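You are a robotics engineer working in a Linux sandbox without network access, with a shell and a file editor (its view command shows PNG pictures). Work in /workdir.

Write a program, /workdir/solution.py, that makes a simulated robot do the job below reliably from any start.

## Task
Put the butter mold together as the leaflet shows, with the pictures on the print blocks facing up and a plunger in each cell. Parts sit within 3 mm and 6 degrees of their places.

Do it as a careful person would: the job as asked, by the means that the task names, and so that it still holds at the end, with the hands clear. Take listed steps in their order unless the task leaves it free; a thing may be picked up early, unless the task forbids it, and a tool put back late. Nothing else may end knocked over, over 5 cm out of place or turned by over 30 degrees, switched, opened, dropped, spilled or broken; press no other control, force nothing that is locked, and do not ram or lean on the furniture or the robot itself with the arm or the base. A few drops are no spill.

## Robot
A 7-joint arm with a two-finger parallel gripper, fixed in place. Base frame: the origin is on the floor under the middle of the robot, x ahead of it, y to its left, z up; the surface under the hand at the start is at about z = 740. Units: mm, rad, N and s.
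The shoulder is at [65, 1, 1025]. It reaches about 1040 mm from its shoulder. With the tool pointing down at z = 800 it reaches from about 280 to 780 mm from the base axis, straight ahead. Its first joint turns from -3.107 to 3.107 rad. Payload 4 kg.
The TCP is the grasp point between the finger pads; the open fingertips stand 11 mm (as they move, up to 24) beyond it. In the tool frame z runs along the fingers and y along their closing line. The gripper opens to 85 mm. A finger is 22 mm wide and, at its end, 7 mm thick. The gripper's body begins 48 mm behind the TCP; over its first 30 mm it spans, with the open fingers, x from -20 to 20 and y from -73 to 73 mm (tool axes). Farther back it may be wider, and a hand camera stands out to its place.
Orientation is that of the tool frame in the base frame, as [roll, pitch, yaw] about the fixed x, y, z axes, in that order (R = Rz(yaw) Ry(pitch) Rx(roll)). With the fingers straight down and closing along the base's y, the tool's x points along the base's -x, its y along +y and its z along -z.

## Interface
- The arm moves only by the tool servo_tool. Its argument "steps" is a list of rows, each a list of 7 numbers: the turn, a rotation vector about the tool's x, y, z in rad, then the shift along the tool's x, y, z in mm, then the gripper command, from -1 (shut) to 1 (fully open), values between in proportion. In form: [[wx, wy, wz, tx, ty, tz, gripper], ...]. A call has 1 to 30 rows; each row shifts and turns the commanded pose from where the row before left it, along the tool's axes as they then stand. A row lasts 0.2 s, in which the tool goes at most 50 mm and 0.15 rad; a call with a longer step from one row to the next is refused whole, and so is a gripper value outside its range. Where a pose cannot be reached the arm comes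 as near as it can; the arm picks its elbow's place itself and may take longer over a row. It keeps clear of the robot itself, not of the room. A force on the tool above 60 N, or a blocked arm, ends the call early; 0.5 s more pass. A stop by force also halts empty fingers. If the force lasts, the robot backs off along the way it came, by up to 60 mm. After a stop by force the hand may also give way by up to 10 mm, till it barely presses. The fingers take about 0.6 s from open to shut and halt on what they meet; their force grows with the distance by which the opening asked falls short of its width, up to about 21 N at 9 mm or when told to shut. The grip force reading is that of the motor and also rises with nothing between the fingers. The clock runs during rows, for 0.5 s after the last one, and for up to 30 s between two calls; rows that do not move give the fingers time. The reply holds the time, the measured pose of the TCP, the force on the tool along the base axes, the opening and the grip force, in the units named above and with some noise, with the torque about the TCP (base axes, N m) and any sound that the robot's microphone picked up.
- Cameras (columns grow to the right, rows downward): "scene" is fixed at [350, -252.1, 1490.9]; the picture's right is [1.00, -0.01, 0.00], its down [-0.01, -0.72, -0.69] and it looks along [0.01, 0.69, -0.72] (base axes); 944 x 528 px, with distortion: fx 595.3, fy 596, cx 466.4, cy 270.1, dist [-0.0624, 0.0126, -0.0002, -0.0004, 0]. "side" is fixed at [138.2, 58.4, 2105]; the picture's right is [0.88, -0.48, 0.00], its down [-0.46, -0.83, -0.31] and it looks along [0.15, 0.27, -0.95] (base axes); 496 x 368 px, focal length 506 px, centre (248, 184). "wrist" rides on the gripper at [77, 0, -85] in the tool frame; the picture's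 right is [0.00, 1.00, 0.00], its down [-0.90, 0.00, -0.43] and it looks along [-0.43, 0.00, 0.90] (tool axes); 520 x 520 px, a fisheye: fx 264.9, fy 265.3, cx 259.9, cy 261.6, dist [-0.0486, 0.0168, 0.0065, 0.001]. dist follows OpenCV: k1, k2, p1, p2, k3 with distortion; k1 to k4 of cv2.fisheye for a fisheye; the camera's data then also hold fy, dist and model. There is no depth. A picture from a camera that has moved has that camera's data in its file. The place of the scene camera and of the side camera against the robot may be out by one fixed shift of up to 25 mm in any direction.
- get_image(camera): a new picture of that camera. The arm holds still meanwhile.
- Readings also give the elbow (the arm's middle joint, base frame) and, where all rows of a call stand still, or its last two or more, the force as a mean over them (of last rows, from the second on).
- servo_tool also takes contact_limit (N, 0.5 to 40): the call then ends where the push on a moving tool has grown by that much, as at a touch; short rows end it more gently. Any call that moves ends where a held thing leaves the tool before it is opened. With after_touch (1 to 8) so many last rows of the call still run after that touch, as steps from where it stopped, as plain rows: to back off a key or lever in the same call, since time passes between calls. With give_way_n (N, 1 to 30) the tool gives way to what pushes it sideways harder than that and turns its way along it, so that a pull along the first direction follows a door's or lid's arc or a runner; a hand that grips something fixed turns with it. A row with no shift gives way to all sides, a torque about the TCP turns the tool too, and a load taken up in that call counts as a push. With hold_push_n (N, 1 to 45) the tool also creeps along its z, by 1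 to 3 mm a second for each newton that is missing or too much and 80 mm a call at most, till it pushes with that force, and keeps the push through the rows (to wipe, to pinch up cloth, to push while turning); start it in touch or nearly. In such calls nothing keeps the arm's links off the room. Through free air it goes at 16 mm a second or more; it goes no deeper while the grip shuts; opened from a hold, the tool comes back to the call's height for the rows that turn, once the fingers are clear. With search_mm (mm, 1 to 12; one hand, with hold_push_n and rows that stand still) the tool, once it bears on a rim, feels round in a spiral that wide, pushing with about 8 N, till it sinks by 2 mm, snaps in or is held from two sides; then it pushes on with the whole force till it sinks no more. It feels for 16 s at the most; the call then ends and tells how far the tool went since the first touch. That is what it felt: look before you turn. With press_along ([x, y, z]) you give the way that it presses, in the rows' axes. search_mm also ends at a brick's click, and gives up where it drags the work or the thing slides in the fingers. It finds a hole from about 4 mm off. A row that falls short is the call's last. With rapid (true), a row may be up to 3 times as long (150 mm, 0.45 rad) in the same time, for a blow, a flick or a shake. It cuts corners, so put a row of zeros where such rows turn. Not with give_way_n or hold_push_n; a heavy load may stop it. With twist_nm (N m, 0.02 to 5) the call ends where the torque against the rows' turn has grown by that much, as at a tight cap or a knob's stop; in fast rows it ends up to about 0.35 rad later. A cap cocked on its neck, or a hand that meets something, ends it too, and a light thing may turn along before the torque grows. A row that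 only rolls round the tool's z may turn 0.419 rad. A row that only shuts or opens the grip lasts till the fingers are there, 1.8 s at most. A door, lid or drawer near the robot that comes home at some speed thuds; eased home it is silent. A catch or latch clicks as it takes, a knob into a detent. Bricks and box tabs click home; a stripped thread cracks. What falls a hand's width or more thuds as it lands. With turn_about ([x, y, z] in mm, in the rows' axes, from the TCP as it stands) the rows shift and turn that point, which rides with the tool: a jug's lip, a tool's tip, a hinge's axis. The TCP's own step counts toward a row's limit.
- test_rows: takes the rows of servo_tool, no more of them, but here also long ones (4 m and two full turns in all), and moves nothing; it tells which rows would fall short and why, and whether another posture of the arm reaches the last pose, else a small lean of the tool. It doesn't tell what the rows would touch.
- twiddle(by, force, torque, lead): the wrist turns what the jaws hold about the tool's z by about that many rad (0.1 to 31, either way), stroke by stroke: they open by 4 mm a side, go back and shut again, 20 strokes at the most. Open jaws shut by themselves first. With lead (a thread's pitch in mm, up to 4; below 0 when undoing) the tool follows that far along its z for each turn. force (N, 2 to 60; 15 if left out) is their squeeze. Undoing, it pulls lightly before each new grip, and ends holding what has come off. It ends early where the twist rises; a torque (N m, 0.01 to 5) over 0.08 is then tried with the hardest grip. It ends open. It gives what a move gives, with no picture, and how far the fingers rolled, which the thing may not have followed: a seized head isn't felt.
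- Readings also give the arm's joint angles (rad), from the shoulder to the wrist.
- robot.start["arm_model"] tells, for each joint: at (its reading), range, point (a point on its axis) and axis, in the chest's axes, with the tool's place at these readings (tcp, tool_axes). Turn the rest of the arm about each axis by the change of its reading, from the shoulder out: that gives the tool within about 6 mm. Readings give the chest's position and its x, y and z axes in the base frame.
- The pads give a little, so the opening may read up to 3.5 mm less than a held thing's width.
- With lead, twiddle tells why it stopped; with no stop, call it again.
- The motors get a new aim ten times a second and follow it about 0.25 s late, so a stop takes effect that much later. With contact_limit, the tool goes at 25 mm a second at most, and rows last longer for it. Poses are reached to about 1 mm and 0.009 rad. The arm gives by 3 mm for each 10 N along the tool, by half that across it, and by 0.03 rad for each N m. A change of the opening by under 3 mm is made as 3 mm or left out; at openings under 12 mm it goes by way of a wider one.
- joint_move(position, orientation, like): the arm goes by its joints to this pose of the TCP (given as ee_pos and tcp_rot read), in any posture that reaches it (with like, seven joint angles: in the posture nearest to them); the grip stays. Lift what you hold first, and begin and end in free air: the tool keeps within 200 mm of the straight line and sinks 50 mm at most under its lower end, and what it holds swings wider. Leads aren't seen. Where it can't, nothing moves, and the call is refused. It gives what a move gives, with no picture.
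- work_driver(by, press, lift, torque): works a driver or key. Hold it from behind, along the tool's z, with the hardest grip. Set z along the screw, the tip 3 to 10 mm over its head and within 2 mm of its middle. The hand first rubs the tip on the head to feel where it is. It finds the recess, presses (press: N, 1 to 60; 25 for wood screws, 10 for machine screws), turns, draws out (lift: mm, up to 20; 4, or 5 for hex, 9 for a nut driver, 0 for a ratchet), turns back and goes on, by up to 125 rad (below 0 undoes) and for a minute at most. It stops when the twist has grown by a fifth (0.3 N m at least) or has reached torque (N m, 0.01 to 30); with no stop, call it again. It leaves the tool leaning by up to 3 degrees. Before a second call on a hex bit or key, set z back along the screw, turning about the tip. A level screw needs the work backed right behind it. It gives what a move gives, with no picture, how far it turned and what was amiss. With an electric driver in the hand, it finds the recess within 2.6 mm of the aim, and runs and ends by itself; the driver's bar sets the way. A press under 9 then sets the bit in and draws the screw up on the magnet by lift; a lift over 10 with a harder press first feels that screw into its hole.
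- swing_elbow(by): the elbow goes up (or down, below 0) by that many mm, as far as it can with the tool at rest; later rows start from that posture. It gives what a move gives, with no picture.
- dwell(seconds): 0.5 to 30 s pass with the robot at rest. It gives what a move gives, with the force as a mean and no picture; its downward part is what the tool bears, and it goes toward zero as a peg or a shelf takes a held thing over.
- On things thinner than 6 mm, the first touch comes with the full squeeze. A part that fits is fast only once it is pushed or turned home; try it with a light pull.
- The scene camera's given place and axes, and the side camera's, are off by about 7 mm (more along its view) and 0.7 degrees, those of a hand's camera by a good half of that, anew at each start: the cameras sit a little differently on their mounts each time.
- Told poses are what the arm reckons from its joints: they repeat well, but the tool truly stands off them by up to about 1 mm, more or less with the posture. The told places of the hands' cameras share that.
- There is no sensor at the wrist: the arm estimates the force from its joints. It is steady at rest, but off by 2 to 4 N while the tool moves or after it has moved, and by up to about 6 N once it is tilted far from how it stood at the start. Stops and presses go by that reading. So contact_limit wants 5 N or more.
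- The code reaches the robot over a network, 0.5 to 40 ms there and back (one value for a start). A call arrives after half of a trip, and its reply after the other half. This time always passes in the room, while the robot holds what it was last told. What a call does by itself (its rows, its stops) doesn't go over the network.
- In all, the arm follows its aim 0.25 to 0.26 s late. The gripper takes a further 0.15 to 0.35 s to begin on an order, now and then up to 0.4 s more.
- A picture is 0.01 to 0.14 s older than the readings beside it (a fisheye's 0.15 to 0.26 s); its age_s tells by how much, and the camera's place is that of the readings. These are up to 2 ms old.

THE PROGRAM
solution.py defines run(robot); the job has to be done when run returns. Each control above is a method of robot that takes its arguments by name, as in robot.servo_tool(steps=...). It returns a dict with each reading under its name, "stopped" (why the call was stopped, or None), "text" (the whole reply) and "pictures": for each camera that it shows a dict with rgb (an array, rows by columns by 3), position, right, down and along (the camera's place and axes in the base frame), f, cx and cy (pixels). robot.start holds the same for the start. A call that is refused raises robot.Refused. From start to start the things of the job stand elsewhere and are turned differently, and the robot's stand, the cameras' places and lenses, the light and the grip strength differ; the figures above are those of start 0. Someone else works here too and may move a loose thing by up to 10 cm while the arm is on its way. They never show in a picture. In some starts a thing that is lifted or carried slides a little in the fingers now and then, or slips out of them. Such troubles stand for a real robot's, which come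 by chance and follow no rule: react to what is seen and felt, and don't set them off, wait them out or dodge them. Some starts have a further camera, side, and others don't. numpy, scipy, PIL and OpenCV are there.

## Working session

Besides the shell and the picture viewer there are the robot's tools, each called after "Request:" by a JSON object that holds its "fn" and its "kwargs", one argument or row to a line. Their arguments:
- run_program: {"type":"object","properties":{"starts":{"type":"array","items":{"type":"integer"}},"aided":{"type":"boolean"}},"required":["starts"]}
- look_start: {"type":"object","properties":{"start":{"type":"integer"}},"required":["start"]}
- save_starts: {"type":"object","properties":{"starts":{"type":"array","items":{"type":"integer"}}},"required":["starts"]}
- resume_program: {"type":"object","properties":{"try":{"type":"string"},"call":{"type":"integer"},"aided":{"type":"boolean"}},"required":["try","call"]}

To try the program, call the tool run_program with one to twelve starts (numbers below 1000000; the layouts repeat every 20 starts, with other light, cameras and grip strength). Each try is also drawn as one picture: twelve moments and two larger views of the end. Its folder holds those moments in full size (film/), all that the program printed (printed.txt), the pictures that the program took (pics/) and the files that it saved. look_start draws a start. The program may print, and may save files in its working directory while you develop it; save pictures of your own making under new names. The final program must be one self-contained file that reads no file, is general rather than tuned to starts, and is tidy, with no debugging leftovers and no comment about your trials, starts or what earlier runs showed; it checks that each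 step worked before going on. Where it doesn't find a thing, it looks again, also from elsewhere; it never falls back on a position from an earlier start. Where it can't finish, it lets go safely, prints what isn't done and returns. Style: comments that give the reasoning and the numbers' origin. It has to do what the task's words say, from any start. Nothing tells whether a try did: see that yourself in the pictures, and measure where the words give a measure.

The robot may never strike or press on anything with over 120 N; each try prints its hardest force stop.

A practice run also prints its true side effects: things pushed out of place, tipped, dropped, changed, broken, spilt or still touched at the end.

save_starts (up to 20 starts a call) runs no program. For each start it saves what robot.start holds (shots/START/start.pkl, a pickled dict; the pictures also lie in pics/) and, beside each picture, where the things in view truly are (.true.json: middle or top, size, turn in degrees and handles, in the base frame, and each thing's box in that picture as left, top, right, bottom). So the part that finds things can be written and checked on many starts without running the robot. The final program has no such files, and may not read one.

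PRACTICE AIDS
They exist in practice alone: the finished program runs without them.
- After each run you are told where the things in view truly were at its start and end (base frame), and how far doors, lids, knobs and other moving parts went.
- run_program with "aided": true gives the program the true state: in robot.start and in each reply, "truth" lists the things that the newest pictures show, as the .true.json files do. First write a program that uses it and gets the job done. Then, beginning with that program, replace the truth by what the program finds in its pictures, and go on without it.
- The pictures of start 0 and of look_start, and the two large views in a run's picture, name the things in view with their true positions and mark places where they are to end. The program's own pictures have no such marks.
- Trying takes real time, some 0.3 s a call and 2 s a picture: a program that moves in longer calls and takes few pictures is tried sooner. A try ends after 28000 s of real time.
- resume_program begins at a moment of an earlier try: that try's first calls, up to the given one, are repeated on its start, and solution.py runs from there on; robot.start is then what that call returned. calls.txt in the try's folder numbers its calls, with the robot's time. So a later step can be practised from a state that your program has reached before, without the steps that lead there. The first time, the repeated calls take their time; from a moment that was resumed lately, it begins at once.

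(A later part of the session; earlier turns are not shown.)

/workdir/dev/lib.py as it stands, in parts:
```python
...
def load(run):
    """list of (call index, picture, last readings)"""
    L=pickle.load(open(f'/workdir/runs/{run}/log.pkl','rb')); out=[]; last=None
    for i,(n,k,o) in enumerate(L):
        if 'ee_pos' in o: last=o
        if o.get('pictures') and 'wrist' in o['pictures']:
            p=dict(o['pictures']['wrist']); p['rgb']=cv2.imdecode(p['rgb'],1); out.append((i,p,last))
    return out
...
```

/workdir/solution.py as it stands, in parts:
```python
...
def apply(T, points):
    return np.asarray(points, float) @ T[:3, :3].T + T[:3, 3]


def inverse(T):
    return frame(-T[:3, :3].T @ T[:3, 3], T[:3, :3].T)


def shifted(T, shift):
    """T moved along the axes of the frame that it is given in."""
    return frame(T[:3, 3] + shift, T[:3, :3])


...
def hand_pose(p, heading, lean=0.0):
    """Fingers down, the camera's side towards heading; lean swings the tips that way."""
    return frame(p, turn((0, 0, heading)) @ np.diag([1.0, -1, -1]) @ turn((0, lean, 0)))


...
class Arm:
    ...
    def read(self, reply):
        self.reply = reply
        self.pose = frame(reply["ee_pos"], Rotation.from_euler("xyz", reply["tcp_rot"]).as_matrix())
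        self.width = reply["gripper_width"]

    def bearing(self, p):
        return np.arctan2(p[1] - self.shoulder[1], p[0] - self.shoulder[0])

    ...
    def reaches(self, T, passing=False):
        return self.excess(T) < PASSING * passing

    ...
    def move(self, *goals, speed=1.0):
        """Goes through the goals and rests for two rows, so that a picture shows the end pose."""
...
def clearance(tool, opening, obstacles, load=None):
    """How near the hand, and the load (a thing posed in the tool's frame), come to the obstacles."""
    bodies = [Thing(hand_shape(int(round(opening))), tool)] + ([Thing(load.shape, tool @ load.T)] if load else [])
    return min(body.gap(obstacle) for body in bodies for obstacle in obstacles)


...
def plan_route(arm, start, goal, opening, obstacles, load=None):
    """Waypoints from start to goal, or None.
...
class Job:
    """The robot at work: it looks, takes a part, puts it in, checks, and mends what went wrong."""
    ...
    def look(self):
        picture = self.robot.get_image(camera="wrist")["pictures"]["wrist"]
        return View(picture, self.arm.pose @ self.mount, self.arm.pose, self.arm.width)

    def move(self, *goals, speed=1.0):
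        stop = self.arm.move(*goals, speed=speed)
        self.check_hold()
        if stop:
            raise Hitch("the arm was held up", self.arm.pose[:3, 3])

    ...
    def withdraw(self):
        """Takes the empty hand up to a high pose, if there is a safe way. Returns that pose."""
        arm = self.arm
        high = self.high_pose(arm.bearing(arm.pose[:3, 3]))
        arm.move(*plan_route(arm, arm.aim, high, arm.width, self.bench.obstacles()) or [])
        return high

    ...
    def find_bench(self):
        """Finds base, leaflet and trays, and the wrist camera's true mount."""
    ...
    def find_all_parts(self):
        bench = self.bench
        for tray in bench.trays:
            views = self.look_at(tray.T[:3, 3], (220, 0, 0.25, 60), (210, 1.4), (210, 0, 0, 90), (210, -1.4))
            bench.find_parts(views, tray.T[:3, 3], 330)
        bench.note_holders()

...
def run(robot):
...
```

```bash
cd /workdir; sed -n 1830,2178p solution.py
```

```text
            views = self.look_at(tray.T[:3, 3], (220, 0, 0.25, 60), (210, 1.4), (210, 0, 0, 90), (210, -1.4))
            bench.find_parts(views, tray.T[:3, 3], 330)
        bench.note_holders()

    def look_round(self, centre):
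        """Slanting views of a place from all sides, and one from above."""
        return self.look_at(centre, (150, -1.3, 0.45, 170), (150, -0.9, -0.15, -20), (150, 0, 0, -20), (160, 0, 0, 80),
                            (150, 0, 0.45, 190), (150, 0.9, -0.15, -20), (150, 1.3, 0.45, 170))

    def search(self, where):
        """Finds out what became of the parts round a place, and looks elsewhere for any that are still missing."""
        arm, bench = self.arm, self.bench
        arm.set_opening(85)
        self.straighten()
        places = [thing.T[:3, 3] for thing in [bench.base] + bench.trays]
        places.sort(key=lambda place: np.linalg.norm(place - where))
        beyond = [arm.shoulder + 1.35 * (place - arm.shoulder) for place in places]
        for centre in [where] + places + beyond:
            self.explore(self.look_round(centre), centre)
            if not any(bench.missing(kind) for kind in STEPS):
                return

    def explore(self, views, centre):
        self.bench.find_mold(views)
        self.bench.forget_moved(views, centre)
        self.bench.find_fallen(views, centre)
        self.bench.find_parts(views, centre, 250)

    def inspect(self):
        """Looks the mold over from four sides. Parts that don't sit in their seats count as loose again."""
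        bench = self.bench
        self.arm.set_opening(85)
        views = self.look_at(bench.base.T[:3, 3], (170, -1.4, 0, 10), (170, 0), (160, 0, 0.3, 150), (170, 1.4, 0, 10))
        if not bench.align(views):
            raise Hitch("the mold has moved", bench.base.T[:3, 3])
        for part in bench.check_seats(views):
            raise Hitch("a %s is not in its seat" % part.kind.name, part.middle)

    # ---- taking and letting go

    def refit(self, part, views):
        """Measures a part anew. Returns whether it is still about where it was."""
        others = self.bench.screens(but=[part])
        if part.level:
            T = snap(part.shape, part.T, views, others, level_ranges(part.shape, 4))
            T, agreed = fit(part.shape, T, views, others, (3, 3, 0.15, 1e-9, 1e-9, 0.05))
        else:
            T, agreed = fit(part.shape, part.T, views, others, (0.7, 0.7, 0.7, 0.01, 0.01, 0.01))
        if agreed > 0.5:
            part.T = T
        return agreed > 0.5

    def take(self, part, grip):
        arm = self.arm
        self.straighten()
        arm.set_opening(min(grip.width + PICK_ROOM, (arm.grip + 1) * 42.5))
        self.travel(grip.drawn_back(part.T))
        arm.set_opening(grip.width + PICK_ROOM)
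        above = self.look()
        if not self.refit(part, [above]):
            raise Hitch("a %s is not where it was" % part.kind.name, part.middle)
        self.move(part.T @ grip.tool @ frame((0, 0, -20)))
        arm.press(part.T @ grip.tool, TOUCH)
        if np.linalg.norm((part.T @ grip.tool - arm.pose)[:3, 3]) < 3 and self.refit(part, [above, self.look()]):
            if np.linalg.norm((part.T @ grip.tool - arm.pose)[:3, 3]) > 1:
                arm.press(part.T @ grip.tool, TOUCH)
            # The pads square the part up across the closing line; along them it stays as it stood.
            offset = parts_of(inverse(arm.pose @ inverse(grip.tool) @ grip.pads) @ part.T @ grip.pads)
            arm.set_opening(0)
            if grip.keeps(arm.width):
                self.held, self.grip = part, grip
                offset *= (1, 0, 1, 0, 1, grip.on_peg)
                self.in_hand = stepped(inverse(grip.tool) @ grip.pads, offset) @ inverse(grip.pads)
                self.bench.parts.remove(part)
                self.rise(self.bench.lift_needed(part) or 30)
                return
            arm.set_opening(grip.width + PICK_ROOM)
        self.move(grip.drawn_back(part.T))
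        raise Hitch("a %s could not be gripped" % part.kind.name, part.middle)

    def let_go(self, T):
        """Releases the part, which stands at T, and draws the hand back. Returns the part."""
        part, self.held = Part(self.held.kind, T), None
        self.bench.parts.append(part)
        self.arm.set_opening(self.arm.width + RELEASE_ROOM)
        back = self.grip.drawn_back(T) - T @ self.grip.tool
        self.move(shifted(self.arm.aim, back[:3, 3]), speed=0.5)
        return part

    def hover(self, T, height, knocked):
        """Brings the held part over T and measures how it sits in the hand. Returns the view from there."""
        aim, goal = self.arm.aim, shifted(T @ inverse(self.in_hand), height * UP)
        if np.linalg.norm((goal - aim)[:2, 3]) > 15 or np.linalg.norm(parts_of(inverse(goal) @ aim)[3:]) > 0.3:
            self.travel(shifted(goal, LOOK_STEP * UP))
        else:
            self.move(shifted(aim, max(goal[2, 3] - aim[2, 3], 0) * UP), shifted(goal, LOOK_STEP * UP))
        higher = self.look()
        # The part may have slid down since it was taken, so the hand feels its way.
        self.arm.press(goal, TOUCH)
        self.move()
        view = self.look()
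        self.measure_in_hand(view.shared_with(higher), knocked)
        return view

    def measure_in_hand(self, view, knocked):
        """The part can sink and swivel between the pads, and roll about its peg, but not move across them.

        One picture tells a shift along the sight line poorly, so the part is taken to sit as
        before unless a slide, or else any such move, is clearly borne out.
        """
        shape, others = self.held.shape, self.bench.screens()
        before = view.tool @ self.in_hand
        pads = before @ self.grip.pads
        pivot = stepped(self.grip.pads, (0, 0, 0, 0, np.arctan2(pads[2, 0], pads[2, 2]), 0))
        roll = 0.13 * self.grip.on_peg
        best = None
        # Each guess: how far the part has sunk, the ranges round that, the doubt, and the edge points it must gain.
        for sunk, ranges, doubt, needed in (
                (0, (0, 0, 0, 0, 0), (0.3, 0.3, 0.3, 0.004, 0.004), 0),
                (5, (0, 0, 5, 0, 0), (0.3, 0.3, 1.5, 0.004, 0.004), 2),
                (17, (0, 0, 7, 0, 0), (0.3, 0.3, 1.5, 0.004, 0.004), 6),
                (2, (4, 0, 7, 0, 0.2 if knocked else 0.08), (1.5, 0.3, 1.5, 0.004, 0.03), 2 if knocked else 4)):
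            T = snap(shape, shifted(before, -sunk * UP), [view], others, ranges + (roll,), pivot)
            T, _ = fit(shape, T, [view], others, doubt + (0.004 + roll / 5,), pivot=pivot)
            if best is None or advantage(shape, T, best, view, others) > needed:
                best = T
        self.in_hand = inverse(view.tool) @ best

    def lower(self, T, start, end=-3.5):
        """Lowers the held part from start to end over T, or till it bears on something. Returns its height over T."""
        goal = T @ inverse(self.in_hand)
        self.move(shifted(goal, start * UP))
        self.arm.press(shifted(goal, end * UP), TOUCH)
        self.check_hold()
        return (self.arm.pose - goal)[2, 3]

    # ---- putting down

    def insert(self, goal):
        arm, bench, kind = self.arm, self.bench, self.held.kind
        # The arm lands within half a millimetre, which is all the play there is. So a part that
        # catches is lifted, measured again and tried a little along or across the mold.
        for attempt, nudge in enumerate(NUDGES):
            seat = bench.seat_pose(kind, goal.seat) @ goal.turned
            view = self.hover(seat, kind.entry + HOVER, attempt > 0 or not self.held.level)
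            if not bench.align([view], [Thing(kind.shape, view.tool @ self.in_hand)]):
                raise Hitch("the mold has moved", bench.base.T[:3, 3])
            seat = bench.seat_pose(kind, goal.seat) @ goal.turned
            height = self.enter(shifted(seat, bench.base.T[:3, :2] @ nudge), attempt)
            if height < 0.6 * kind.snag:
                if height < -1.5:
                    # No touch yet: the part sits higher in the fingers than it seemed.
                    arm.press(shifted(arm.aim, -6 * UP), 6)
                self.let_go(seat).seat = goal.seat
                return
        bench.doubt_seats()
        raise Hitch("a %s does not go in" % kind.name, seat[:3, 3])

    def enter(self, seat, attempt):
        """Works the held part down into a seat. Returns how far over it the part ends."""
        kind = self.held.kind
        if kind is BOARDS:
            # Nothing holds the blocks across the mold yet, so a board comes down further out and then lines them up.
            height = self.lower(stepped(seat, (0, -BLOCK_PLAY - 1 if attempt else -4, 0, 0, 0, 0)), kind.entry + 3, 14)
            if height > 16:
                return height
            self.arm.press(shifted(seat @ inverse(self.in_hand), 14 * UP), TOUCH)
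            return self.hook_in(seat, (145.9, 0, 0), 10, 0.035, attempt)
        if kind is CLAMPS:
            height = self.lower(seat, kind.entry + 3, 12)
            return height if height > 14 else self.hook_in(seat, (7, 0, 22.5), 6.1, 0.25, attempt)
        height = self.lower(seat, kind.entry + 3)
        if height > 0.6 * kind.snag and kind is not PLUNGERS:
            # A block is held low enough to slide any way on the rim it rests on; a divider would swivel but for the
            # way across the pads. Friction and the arm's give swallow the first millimetre.
            ways = [(np.cos(a), np.sin(a) * (kind is BLOCKS)) for a in ALL_ROUND[::2]]
            offsets = [size * self.bench.base.T[:3, :2] @ way for size in (1.2, 2.4) for way in ways]
            self.arm.rub(offsets + [np.zeros(3)] * 6, 8)
            self.check_hold()
            height = (self.arm.pose @ self.in_hand - seat)[2, 3]
            if 2 < height < kind.entry - 5:
                height = self.lower(seat, height + 1)
        return height

    def hook_in(self, seat, edge, rim, tilt, attempt):
        """Dips one edge of the held part into its slot, moves it up to the slot's wall, levels the part and lowers it.

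        The slots for boards and clamps have no lead-in, but their walls line a tilted part up.
        edge is a point on the part's lower edge, and rim the slot's depth. Returns how far over the seat the part ends.
        """
        def pose(side, along, height, angle):
            pivot = frame(np.multiply(edge, (side, 1, 1)))
            return stepped(seat @ pivot, (along * side, 0, height, 0, angle * side, 0)) @ inverse(self.in_hand @ pivot)

        # Halfway down its tilt the one edge is in the slot and the other still clears the rim.
        dip = rim - edge[0] * tilt
        steps = ((-2, rim + 4, tilt), (-2, dip, tilt), (1.7, dip, tilt), (1.7, rim - 3, 0))
        ways = []
        for side in BOTH:
            way = [pose(side, *step) for step in steps]
            room = min(clearance(T, self.arm.width, self.bench.obstacles()) for T in way)
            if room > 0.5 and all(self.arm.reaches(T, passing=True) for T in way):
                ways.append((-room, side, way))
        if not ways:
            return self.lower(seat, rim + 3)
        _, side, way = sorted(ways)[attempt % len(ways)]
        self.move(way[0], speed=0.5)
        if self.arm.press(way[1], TOUCH):
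            return rim
        self.move(*way[2:], speed=0.5)
        height = self.lower(stepped(seat, (0.8 * side, 0, 0, 0, 0, 0)), rim - 3.5)
        # Friction at the wall can halt a part that is in the slot, so that one is pressed once more in the middle.
        return self.lower(seat, height + 1) if 1 < height < rim - 2 else height

    def set_down(self, goal):
        """Puts the held part on a free spot and looks how it stands there."""
        self.hover(goal.T, HOVER, True)
        if self.lower(goal.T, HOVER - 2) < -2:
            self.arm.press(shifted(self.arm.aim, -5 * UP), 6)
        self.search(self.let_go(goal.T).middle)

    def put_aside(self):
        """Frees the hand of a part that did not get to its goal: where it stood before, or else on a free spot."""
        arm, bench, grip = self.arm, self.bench, self.grip
        part = Part(self.held.kind, arm.aim @ self.in_hand)
        before = [Goal(self.held.T)] if self.held.level and bench.gap_of(part.shape, self.held.T) > -2 else []
        spots = (free_spots(arm, bench, part, rest) for rest in itertools.chain(*part.kind.rests))
        for goals in itertools.chain([before], spots):
            goals = [goal for goal in goals if arm.reaches(goal.T @ grip.tool) and (goal.T @ grip.tool)[2, 2] < -0.25]
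            for goal in sorted(goals, key=lambda goal: goal.cost + strain(arm, goal.T @ grip.tool)):
                if tightness(arm, grip, goal.T, RELEASE_ROOM, HOVER, bench.obstacles()) is not None:
                    return self.set_down(goal)
        raise Unfinished("there is no place to set a %s down" % part.kind.name)

    def drag(self, part, tool, shift):
        """Slides a part that no grip reaches by pressing on it with the shut fingertips."""
        arm = self.arm
        self.straighten()
        arm.set_opening(0)
        self.travel(shifted(tool, 25 * UP))
        was = part.T
        if not self.refit(part, [self.look()]):
            raise Hitch("a %s is not where it was" % part.kind.name, part.middle)
        tool = shifted(tool, (part.T - was)[:3, 3])
        if arm.press(shifted(tool, -10 * UP), 6):
            arm.rub([u * shift for u in np.r_[0, 0, np.linspace(0, 1, 26), 1, 1]], 6)
        arm.move(shifted(arm.aim, 35 * UP), speed=0.5)
        part.T = shifted(part.T, shift)
        self.search(part.middle)

    # ---- the steps

    def advance(self, kind):
        """Seats one part of this kind, or else does something that brings one nearer to that."""
        arm, bench = self.arm, self.bench
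        loose = [part for part in bench.loose(kind) if bench.lift_needed(part)] or bench.loose(kind)
        # A fallen part may lean on others or lie in their way, so it goes first.
        fallen = [part for part in loose if tilt_of(part.T) > 0.1 or part.T[2, 3] > bench.table + 10]
        for group in (fallen, [part for part in loose if part not in fallen]):
            plan = plan_seating(arm, bench, group) or first(plan_step(arm, bench, part) for part in group)
            if plan:
                return self.transfer(*plan)
            for part in group:
                plan = plan_drag(arm, bench, part)
                if plan:
                    return self.drag(part, *plan)
        in_the_way = [part for part in bench.parts if part.seat is None and (
            part.gap(bench.base) < 5 or any(part.gap(other, 60) < 60 for other in loose if other is not part))]
        plan = first(plan_relay(arm, bench, part, range(len(part.kind.rests)), lambda _: True) for part in in_the_way)
        if plan:
            return self.transfer(*plan)
        # The parts may have been seen wrongly, so they are looked for anew before the job is given up.
        self.dead_ends += 1
        if self.dead_ends > 2:
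            raise Unfinished("no %s can be taken" % kind.name)
        bench.parts = [part for part in bench.parts if part not in loose]
        raise Hitch("no way was found to take a %s" % kind.name, loose[0].middle)

    def transfer(self, part, grip, goal):
        # The attempt counts as failed unless it gets to its end.
        self.bench.failures.append(part.T @ grip.tool)
        self.take(part, grip)
        if goal.seat is None:
            self.set_down(goal)
        else:
            self.insert(goal)
        self.bench.failures.pop()

    def back_off(self):
        """Gets clear of whatever the hand is among: a full hand upwards, an empty one the way it points."""
        arm = self.arm
        poses = [shifted(arm.aim, 30 * way) for way in ([UP] if self.held else [-arm.aim[:3, 2], UP])]
        arm.move(*[T for T in poses if arm.reaches(T, passing=True)][:1], speed=0.5)
        self.check_hold()

    def assemble(self):
        """Does the leaflet's steps in their order, and goes on to the next only when one has been seen to be done."""
        bench = self.bench
        hitch, most_seated, idle = None, 0, 0
        # Clearing five dividers away and turning a fallen board over takes a dozen rounds that seat nothing.
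        while idle < 16:
            try:
                if hitch:
                    self.back_off()
                    if self.held:
                        self.put_aside()
                    self.search(hitch.where)
                    hitch = None
                kind = next((kind for kind in STEPS if bench.free_seats(kind)), None)
                if bench.unchecked() and bench.unchecked() is not kind:
                    self.inspect()
                elif kind is None:
                    return
                elif bench.loose(kind):
                    self.advance(kind)
                else:
                    self.search(bench.base.T[:3, 3])
                    if bench.free_seats(kind) and not bench.loose(kind):
                        raise Unfinished("a %s was not found" % kind.name)
            except Hitch as new:
                print("Hitch:", new)
                hitch = new
            seated = sum(part.seat is not None for part in bench.parts)
            most_seated, idle = max(seated, most_seated), 0 if seated > most_seated else idle + 1
        raise Unfinished("too many steps went wrong")

    def give_up(self):
        """Sets what the hand holds down on whatever is under it, and gets the fingers clear."""
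        arm = self.arm
        if self.held:
            arm.press(shifted(arm.aim, (self.bench.table - arm.aim[2, 3]) * UP), 6)
            arm.set_opening(arm.width + RELEASE_ROOM)
            self.held = None
        self.back_off()


def run(robot):
    job = Job(robot)
    try:
        job.find_bench()
        job.find_all_parts()
        job.assemble()
    except Exception as reason:
        # Whatever the cause, the hand must not be left holding a part or standing among them.
        job.give_up()
        counts = [(len(job.bench.free_seats(kind)), kind.name) for kind in STEPS]
        left = ", ".join("%d of the %ss" % count for count in counts if count[0])
        print("Not done: %s. Not in place: %s." % (reason, left or "none that is known, but the last look failed"))
    job.withdraw()
```

```bash
cd /workdir; python3 - <<'EOF'
src = open('bak/final_055.py').read()
i = src.index('def run(robot):')
src = src[:i] + '''def run(robot):
    job = Job(robot)
    job.find_bench()
    job.find_all_parts()
    arm, bench = job.arm, job.bench
    L = bench.leaflet.T
    print(np.round(L, 2), np.round(bench.base.T, 2))
    obstacles = bench.obstacles()
    for x, h in ((-55, 205), (-25, 250)):
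        target = apply(L, np.array([[x, 0, h]], float))[0]
        normal = -L[:3, 1]
        cands = []
        for d in (60, 75, 90, 110, 130, 160):
            for up in (-20, 0, 20, 40, 60):
                for swing in np.arange(-3.14, 3.15, 0.39):
                    for lean in (-0.5, -0.25, 0, 0.25, 0.5, 0.8, 1.1):
                        eye = target + d * normal + up * L[:3, 2]
                        T = hand_pose(eye, arm.bearing(eye) + swing, lean)
                        T = shifted(T, eye - (T @ job.mount)[:3, 3])
                        C = T @ job.mount
                        v = inverse(C)[:3] @ np.r_[target, 1]
                        ang = np.arccos(v[2] / np.linalg.norm(v))
                        if ang < 0.85 and v[1] < 0.3 * v[2]:
                            cands.append((np.linalg.norm(v) ** 2 / d + 20 * ang, T))
        cands.sort(key=lambda c: c[0])
        for c, T in cands:
            if arm.reaches(T) and clearance(T, arm.width, obstacles) > 10:
                route = plan_route(arm, arm.aim, T, arm.width, obstacles)
                if route:
                    print(c)
                    job.move(*route)
                    job.look(); job.look(); job.look()
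                    break
    job.withdraw()
'''
open('solution.py','w').write(src)
EOF
```

```text
(no output)
```

Request:
{"fn": "run_program", "kwargs": {
  "starts": [10]
}}

```text
start 10: the program ran to its end; ended at 117 s after 49 calls; force stops 0; side effects: none; picture: runs/056_start10/film.png
truly, at the start (base frame, mm): marble mold base middle [475.0, 68.0, 752.0], turned -92.0 degrees; print block middle [363.0, -165.0, 754.0], turned -90.0 degrees; print block middle [433.0, -165.0, 754.0], turned -90.0 degrees; print block middle [503.0, -165.0, 754.0], turned -90.0 degrees; print block middle [756.0, -257.0, 750.0], turned 52.0 degrees; grooved side board middle [466.0, 488.0, 775.0], turned 4.0 degrees; grooved side board middle [471.0, 428.0, 775.0], turned 4.0 degrees; mold divider middle [367.0, 340.0, 777.0], turned 4.0 degrees; mold divider middle [422.0, 344.0, 777.0], turned 4.0 degrees; mold divider middle [477.0, 348.0, 777.0], turned 4.0 degrees; mold divider middle [532.0, 353.0, 777.0], turned 4.0 degrees; mold divider middle [586.0, 357.0, 777.0], turned 4.0 degrees; mold clamp middle [346.0, -330.0, 769.0], turned -74.0 degrees; mold clamp middle [537.0, -332.0, 771.0], turned -109.0 degrees; butter plunger middle [363.0, -243.0, 780.0], turned -90.0 degrees; butter plunger middle [438.0, -269.0, 780.0], turned -102.0 degrees
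truly, at the end (base frame, mm): marble mold base middle [475.0, 68.0, 752.0], turned -92.0 degrees; print block middle [363.0, -165.0, 754.0], turned -90.0 degrees; print block middle [433.0, -165.0, 754.0], turned -90.0 degrees; print block middle [503.0, -165.0, 754.0], turned -90.0 degrees; print block middle [756.0, -257.0, 750.0], turned 52.0 degrees; grooved side board middle [466.0, 488.0, 775.0], turned 4.0 degrees; grooved side board middle [471.0, 428.0, 775.0], turned 4.0 degrees; mold divider middle [367.0, 340.0, 777.0], turned 4.0 degrees; mold divider middle [422.0, 344.0, 777.0], turned 4.0 degrees; mold divider middle [477.0, 348.0, 777.0], turned 4.0 degrees; mold divider middle [532.0, 353.0, 777.0], turned 4.0 degrees; mold divider middle [586.0, 357.0, 777.0], turned 4.0 degrees; mold clamp middle [346.0, -330.0, 769.0], turned -74.0 degrees; mold clamp middle [537.0, -332.0, 771.0], turned -109.0 degrees; butter plunger middle [363.0, -243.0, 780.0], turned -90.0 degrees; butter plunger middle [438.0, -269.0, 780.0], turned -102.0 degrees
[[-3.0000e-02  8.7000e-01  5.0000e-01  6.5303e+02]
 [-1.0000e+00 -3.0000e-02 -0.0000e+00  2.8720e+01]
 [ 1.0000e-02 -5.0000e-01  8.7000e-01  7.4187e+02]
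 [ 0.0000e+00  0.0000e+00  0.0000e+00  1.0000e+00]] [[ 3.0000e-02 -1.0000e+00  0.0000e+00  4.7536e+02]
 [ 1.0000e+00  3.0000e-02  0.0000e+00  6.8170e+01]
 [ 0.0000e+00  0.0000e+00  1.0000e+00  7.3898e+02]
 [ 0.0000e+00  0.0000e+00  0.0000e+00  1.0000e+00]]
95.1985280550156
95.19127115837237
```

```bash
cd /workdir; cp bak/final_055.py solution.py; ls runs | tail -3; d=$(ls -d runs/056*); cat $d/printed.txt; ls $d/pics | tail -14
```

```text
055_start134
055_start138
056_start10
[[-3.0000e-02  8.7000e-01  5.0000e-01  6.5303e+02]
 [-1.0000e+00 -3.0000e-02 -0.0000e+00  2.8720e+01]
 [ 1.0000e-02 -5.0000e-01  8.7000e-01  7.4187e+02]
 [ 0.0000e+00  0.0000e+00  0.0000e+00  1.0000e+00]] [[ 3.0000e-02 -1.0000e+00  0.0000e+00  4.7536e+02]
 [ 1.0000e+00  3.0000e-02  0.0000e+00  6.8170e+01]
 [ 0.0000e+00  0.0000e+00  1.0000e+00  7.3898e+02]
 [ 0.0000e+00  0.0000e+00  0.0000e+00  1.0000e+00]]
95.1985280550156
95.19127115837237
050_wrist.json
050_wrist.png
054_wrist.json
054_wrist.png
055_wrist.json
055_wrist.png
056_wrist.json
056_wrist.png
058_wrist.json
058_wrist.png
059_wrist.json
059_wrist.png
060_wrist.json
060_wrist.png
```

```bash
cd /workdir; python3 - <<'EOF'
import numpy as np, cv2, json
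L=np.array([[-0.03,0.866,0.5,653.03],[-1,-0.03,0,28.72],[0.01,-0.5,0.866,741.87],[0,0,0,1]])
def rect(ns, x0,x1,h0,h1,k=9):
    d='runs/056_start10/pics/'
    im=np.mean([cv2.imread(d+f'{n:03d}_wrist.png').astype(np.float32) for n in ns],0)
    c=json.load(open(d+f'{ns[-1]:03d}_wrist.json'))
    xs,hs=np.meshgrid(np.arange(x0,x1,1/k),np.arange(h1,h0,-1/k))
    P=np.stack([xs,0*xs,hs,1+0*xs],-1)@L.T
    v=(P[...,:3]-c['position'])@np.array([c['right'],c['down'],c['along']]).T
    r=np.hypot(v[...,0],v[...,1]); th=np.arctan2(r,v[...,2]); k_=c['dist']
    td=th*(1+k_[0]*th**2+k_[1]*th**4+k_[2]*th**6+k_[3]*th**8)
    u=c['cx']+c['f']*td*v[...,0]/r; w=c['cy']+c['fy']*td*v[...,1]/r
    return cv2.remap(im,u.astype(np.float32),w.astype(np.float32),cv2.INTER_CUBIC)
a=rect([54,55,56],-110,10,170,235); b=rect([58,59,60],-110,10,225,285)
cv2.imwrite('v/t.png',np.clip(np.vstack([b,a])*1.15,0,255))
EOF
```

```text
[ WARN:0@0.275] global loadsave.cpp:1063 imwrite_ Unsupported depth image for selected encoder is fallbacked to CV_8U.
```

View /workdir/v/t.png

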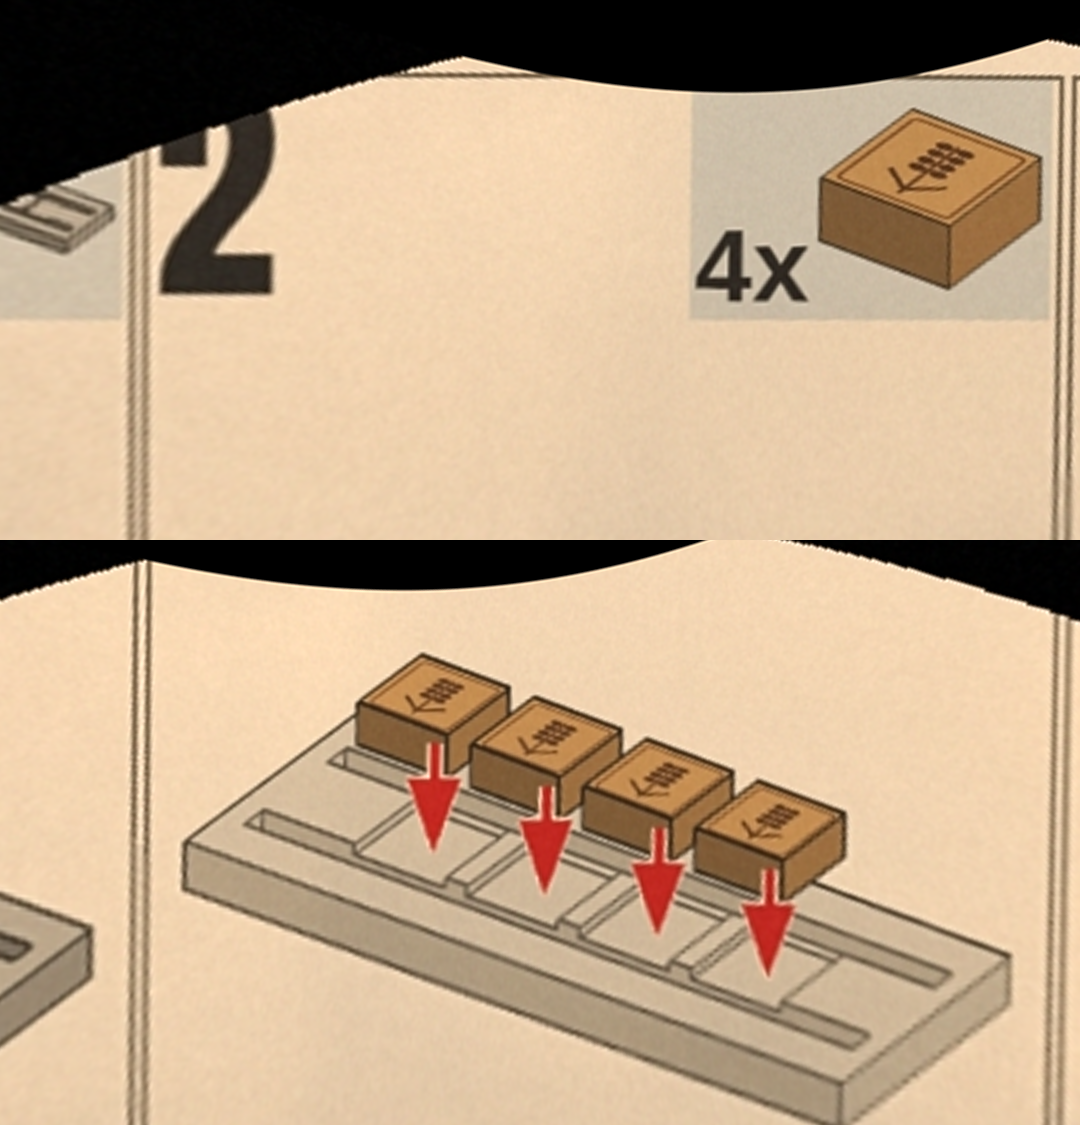

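```bash
cd /workdir; wc -l src/*; cat src/25_parts.py
```

```text
    18 src/00_head.py
    89 src/10_geom.py
   378 src/20_vision.py
   216 src/22_search.py
    45 src/23_calib.py
   195 src/25_parts.py
   150 src/30_arm.py
   312 src/40_bench.py
   280 src/50_plan.py
   523 src/60_job.py
  2206 total


# ---------------------------------------------------------------- the parts
# Sizes were measured by laying the edges onto close pictures from several sides.

BOTH = (-1, 1)
PITCH = 54.0
GROOVES = PITCH * np.arange(-2, 3)
CELLS = PITCH * (np.arange(4) - 1.5)

BASE = Shape("base", [box(-158, 158, -58, 58, 0, 14), box(-146.6, 146.6, -21.4, 21.4, 14, 19.1)]
             + [box(-158, 158, s * 34.6, s * 58, 14, 24) for s in BOTH]
             + [box(s * 146.6, s * 158, -34.6, 34.6, 14, 24) for s in BOTH]
             + [box(s * 103.1, s * 146.6, -21.4, 21.4, 19.1, 24) for s in BOTH]
             + [box(x - 4.8, x + 4.8, -21.4, 21.4, 19.1, 24) for x in GROOVES[1:-1]], spacing=4)
BOARD = Shape("board", [box(-123.3, 123.3, -6.05, 1.1, 0, 62.2)]
              + [box(x - 21.7, x + 21.7, 1.1, 6.05, 0, 62.2) for x in CELLS]
              + [box(s * 113.2, s * 123.3, 1.1, 6.05, 0, 62.2) for s in BOTH]
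              + [box(s * 123.3, s * 138.2, -6.05, 6.05, 0, 56.1) for s in BOTH]
              + [box(s * 138.2, s * 145.9, -6.05, 6.05, 0, 62.2) for s in BOTH], spacing=3, rounding=0.85)
DIVIDER = Shape("divider", [box(-5.05, 5.05, -26.4, 26.4, 0, 66.3)], spacing=2, rounding=2.3)
BLOCK = Shape("block", [box(-21.1, 21.1, -21.1, 21.1, 0, 20)], rounding=1.0, border=18.35)
CLAMP = Shape("clamp", [box(-7, 7, -43.5, 43.5, 22.5, 34.2)] + [box(-7, 7, s * 34.5, s * 43.5, 0, 22.5) for s in BOTH],
              peg=(6.85, 34.2, 53.3), spacing=2, rounding=1.0)
PLUNGER = Shape("plunger", [box(-20.8, 20.8, -20.8, 20.8, 0, 13.7)], peg=(7.93, 13.7, 71), rounding=0.6)

# The leaflet is a stiff sheet that leans back by 0.52 rad; its lower edge is what the search looks for.
SHEET = Shape("leaflet", [box(-212, 212, 0, 1, 0, 308)], spacing=8)
SHEET_FOOT = Shape("leaflet", [box(-212, 212, 0, 30, 0, 1)], spacing=50)
SHEET_ROOM = Shape("leaflet", [box(-217, 217, -6, 150, -4, 318)], spacing=4)
SHEET_LEAN = 0.52
TABLE = Shape("table", [box(-2000, 2000, -2000, 2000, -50, 0)], spacing=1000)
TRAY_FLOOR = 4.0


def tray_shape(length, width):
    x, y = length / 2 + 1, width / 2 + 1
    return Shape("tray", [box(-x, x, -y, y, 0, TRAY_FLOOR)] + [box(-x, x, s * y, s * (y - 8), 0, 12) for s in BOTH]
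                 + [box(s * x, s * (x - 8), -y, y, 0, 12) for s in BOTH], spacing=4)


# The strips on the green tray between which boards and dividers stand.
BOARD_HOLDER = Shape("holder", [box(a * 88, a * 112, b * 7, b * 11.3, 0, 12) for a in BOTH for b in BOTH], spacing=4)
DIVIDER_HOLDER = Shape("holder", [box(s * 6, s * 10.3, -20, 20, 0, 12) for s in BOTH], spacing=4)

LEANS = (0, 0.15, 0.3, 0.45, 0.6, -0.15, -0.3)
QUARTERS = np.pi / 2 * np.arange(4)
ALL_ROUND = np.pi / 8 * np.arange(16)


class Grip:
    """One way to hold a part, in the part's frame.

    tool is the hand's pose; pads is a frame amid the held faces, with y along the closing line
    and z along the peg if that is what is held; cost is 0 for a firm hold and 1 for none.
    """

    def __init__(self, shape, tool, pads, width, on_peg, cost=0.0):
        self.shape, self.tool, self.pads, self.width, self.on_peg, self.cost = shape, tool, pads, width, on_peg, cost

    @property
    def grips(self):
        """A single grip serves as an Approach with no choice."""
        return [self]

    def drawn_back(self, T):
        """The hand's pose straight behind its hold of the part at T, with the fingertips 28 mm clear of it."""
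        tool, points, tip = T @ self.tool, apply(T, self.shape.skin), fingertip(self.width)
        behind = tip - apply(inverse(tool), points)[:, 2].min()
        above = points[:, 2].max() - apply(tool, [(x, 0, tip) for x in (-11, 11)])[:, 2].min()
        return tool @ frame((0, 0, -28 - min(behind, above / max(-tool[2, 2], 0.1))))

    def keeps(self, width):
        """Whether this opening shows a hold. It reads up to 3.5 mm low, and a block held askew may turn square."""
        return 0.65 * self.width < width < self.width + 2.5

    def fits(self):
        """Whether the hand gets there and shuts without touching the rest of the part."""
        part = Thing(self.shape, np.eye(4))
        return all(Thing(hand_shape(int(self.width + room)), self.tool @ frame((0, 0, -back))).gap(part) > 0.8
                   for room, back in ((3, 0), (12, 0), (12, 15)))


class Approach:
    """One attitude of the hand at a handle, for parts that lie fallen or far off."""

    PAD = np.array([(x, 0, z) for x in np.arange(-10, 11, 2) for z in np.arange(-29, 0, 2)])

    def __init__(self, shape, handle, heading, lean):
        self.shape, (self.face, self.half, self.width, self.on_peg) = shape, handle
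        self.hand = hand_pose((0, 0, 0), heading, lean)
        self.tool = self.face @ self.hand @ frame((0, 0, -fingertip(self.width)))

    def grips(self):
        """Its holds, the firmest first. Each point of PAD stands for 4 mm2; 40 mm2 carry these light parts."""
        grips = []
        for aside, depth in itertools.product(np.arange(-25, 26, 5), np.arange(-33, 22, 1.5)):
            points = apply(self.hand, self.PAD + (aside, 0, depth))
            points = points[(np.abs(points[:, ::2]) < self.half).all(1)]
            if len(points) >= 10:
                cost = 0.7 * max(1 - len(points) / 70, 0) ** 2 + 0.005 * np.linalg.norm(points.mean(0))
                grips.append(Grip(self.shape, self.tool @ frame((aside, 0, depth)), self.face @ frame(points.mean(0)),
                                  self.width, self.on_peg, cost))
        return sorted(grips, key=lambda grip: grip.cost)


def sides(corners):
    """The handles on a box: for each pair of sides that the fingers span, its frame, half sizes and width."""
    low, high = np.array(corners, float)
    axes = (np.eye(3), turn((0, 0, np.pi / 2)), turn((np.pi / 2, 0, 0)))
    sizes = [np.abs(R.T @ (high - low)) for R in axes]
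    return [(frame((low + high) / 2, R), size[::2] / 2, size[1], False) for R, size in zip(axes, sizes) if size[1] < 70]


def ridges(radius, foot, top, heading=0.0):
    """The handles on a peg or on two opposite upright edges. The pads touch along a line, which counts as 8 mm wide."""
    return [(flat(0, 0, (foot + top) / 2, heading + quarter), np.array([4, (top - foot) / 2]), 2 * radius, True)
            for quarter in QUARTERS[:2]]


class Kind:
    """How a kind of part is found, held and put in.

    stuff, level: the colour and height of the face that is searched for; period: the turn after
    which the part looks the same; width: what the fingers close on; tips: the fingertips' height
    over the part's underside; headings: the turns of the hand against the part that give a hold;
    seats: the part's places on the base; entry: how far above its seat it can first touch the mold;
    snag: the least height at which it can catch; handles: where else it can be held in need;
    rests: the ways it can lie on the table, as turns from upright, listed by how many handlings from upright they are.
    """

    def __init__(self, shape, stuff, level, period, width, tips, headings, seats, entry, snag, handles, rests):
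        self.shape, self.name, self.stuff, self.level, self.period = shape, shape.name, stuff, level, period
        self.seats, self.entry, self.snag = seats, entry, snag
        self.rests = [[turn(np.pi / 2 * np.array(quarters)) for quarters in stage] for stage in [[(0, 0, 0)]] + rests]
        self.approaches = [Approach(shape, *choice)
                           for choice in itertools.product(handles, QUARTERS[::2], np.pi / 12 * np.arange(24))]
        self.turns = [flat(0, 0, 0, yaw) for yaw in np.arange(0, 6.28, period)]
        self.grips = []
        depth = (shape.height - tips) / 2
        for heading, lean in itertools.product(headings, LEANS):
            # The pads meet the part halfway up the held stretch. A lean dips one corner of the 22 mm wide fingers.
            pads = flat(0, 0, tips + depth * np.cos(lean) + 11 * abs(np.sin(lean)), heading)
            tool = hand_pose(pads[:3, 3], heading, lean) @ frame((0, 0, depth - fingertip(width)))
            self.grips.append(Grip(shape, tool, pads, width, bool(shape.peg)))
            self.grips[-1].fits = True


# Until the boards are in, a knock can slide a block across the mold as far as the base's rim.
BLOCK_PLAY = 13.5

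# The leaflet's steps 2 to 6, in its order. The fingertips end 3 mm over the base (blocks), over the
# dividers (plungers) and just over the clamp's bar.
BLOCKS = Kind(BLOCK, "light wood", level=20, period=np.pi / 2, width=42, tips=7.5, headings=QUARTERS,
              seats=[flat(x, 0, 19.1) for x in CELLS], entry=5, snag=4,
              handles=sides(BLOCK.boxes[0]) + ridges(29.8, 0, 20, np.pi / 4),
              rests=[[(1, 0, 0), (-1, 0, 0), (0, 1, 0), (0, -1, 0)], [(2, 0, 0)]])
# No finger gets under a board that lies flat, so it is stood on its end first.
BOARDS = Kind(BOARD, "light wood", level=62, period=2 * np.pi, width=12, tips=34, headings=QUARTERS[::2],
              seats=[flat(0, -28, 14), flat(0, 28, 14, np.pi)], entry=25, snag=4.5,
              handles=sides(box(-45, 45, -6.05, 6.05, 0, 62.2)),
              rests=[[(0, 1, 0), (0, -1, 0)], [(1, 0, 0), (-1, 0, 0), (2, 0, 0)]])
DIVIDERS = Kind(DIVIDER, "dark wood", level=66, period=np.pi, width=10, tips=42, headings=QUARTERS[1::2],
                seats=[flat(x, 0, 24) for x in GROOVES], entry=52, snag=15, handles=sides(DIVIDER.boxes[0]),
                rests=[[(1, 0, 0), (-1, 0, 0), (0, 1, 0), (0, -1, 0)]])
DIVIDERS.rests[0].append(turn((np.pi, 0, 0)))
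CLAMPS = Kind(CLAMP, "dark wood", level=34, period=np.pi, width=14, tips=35.5, headings=ALL_ROUND,
              seats=[flat(s * 130.75, 0, 47.6) for s in BOTH], entry=28, snag=4,
              handles=ridges(*CLAMP.peg) + [handle for b in CLAMP.boxes for handle in sides(b)],
              rests=[[(0, 1, 0), (0, -1, 0)]])
# A plunger lies on an edge of its foot and the end of its peg, 1.14 quarter turns from upright.
PLUNGERS = Kind(PLUNGER, "light wood", level=13.5, period=np.pi / 2, width=16, tips=53.5, headings=ALL_ROUND,
                seats=[flat(x, 0, 39.1) for x in CELLS], entry=51, snag=15,
                handles=ridges(*PLUNGER.peg) + ridges(*PLUNGER.peg, np.pi / 4) + sides(PLUNGER.boxes[0]),
                rests=[[(1.14, 0, 0), (-1.14, 0, 0), (0, 1.14, 0), (0, -1.14, 0)]])
STEPS = (BLOCKS, BOARDS, DIVIDERS, CLAMPS, PLUNGERS)


class Part(Thing):
    """A loose part, or with seat (an index into its kind's seats) one that is in the mold."""

    def __init__(self, kind, T):
        # A divider is the same either way up.
        super().__init__(kind.shape, DIVIDER.flipped(T, 0) if kind is DIVIDERS and T[2, 2] < 0 else T)
        self.kind, self.seat, self.checked = kind, None, False

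    @property
    def middle(self):
        return apply(self.T, self.shape.bounds[0].mean(0))

    @property
    def level(self):
        return tilt_of(self.T) < 1e-6
```

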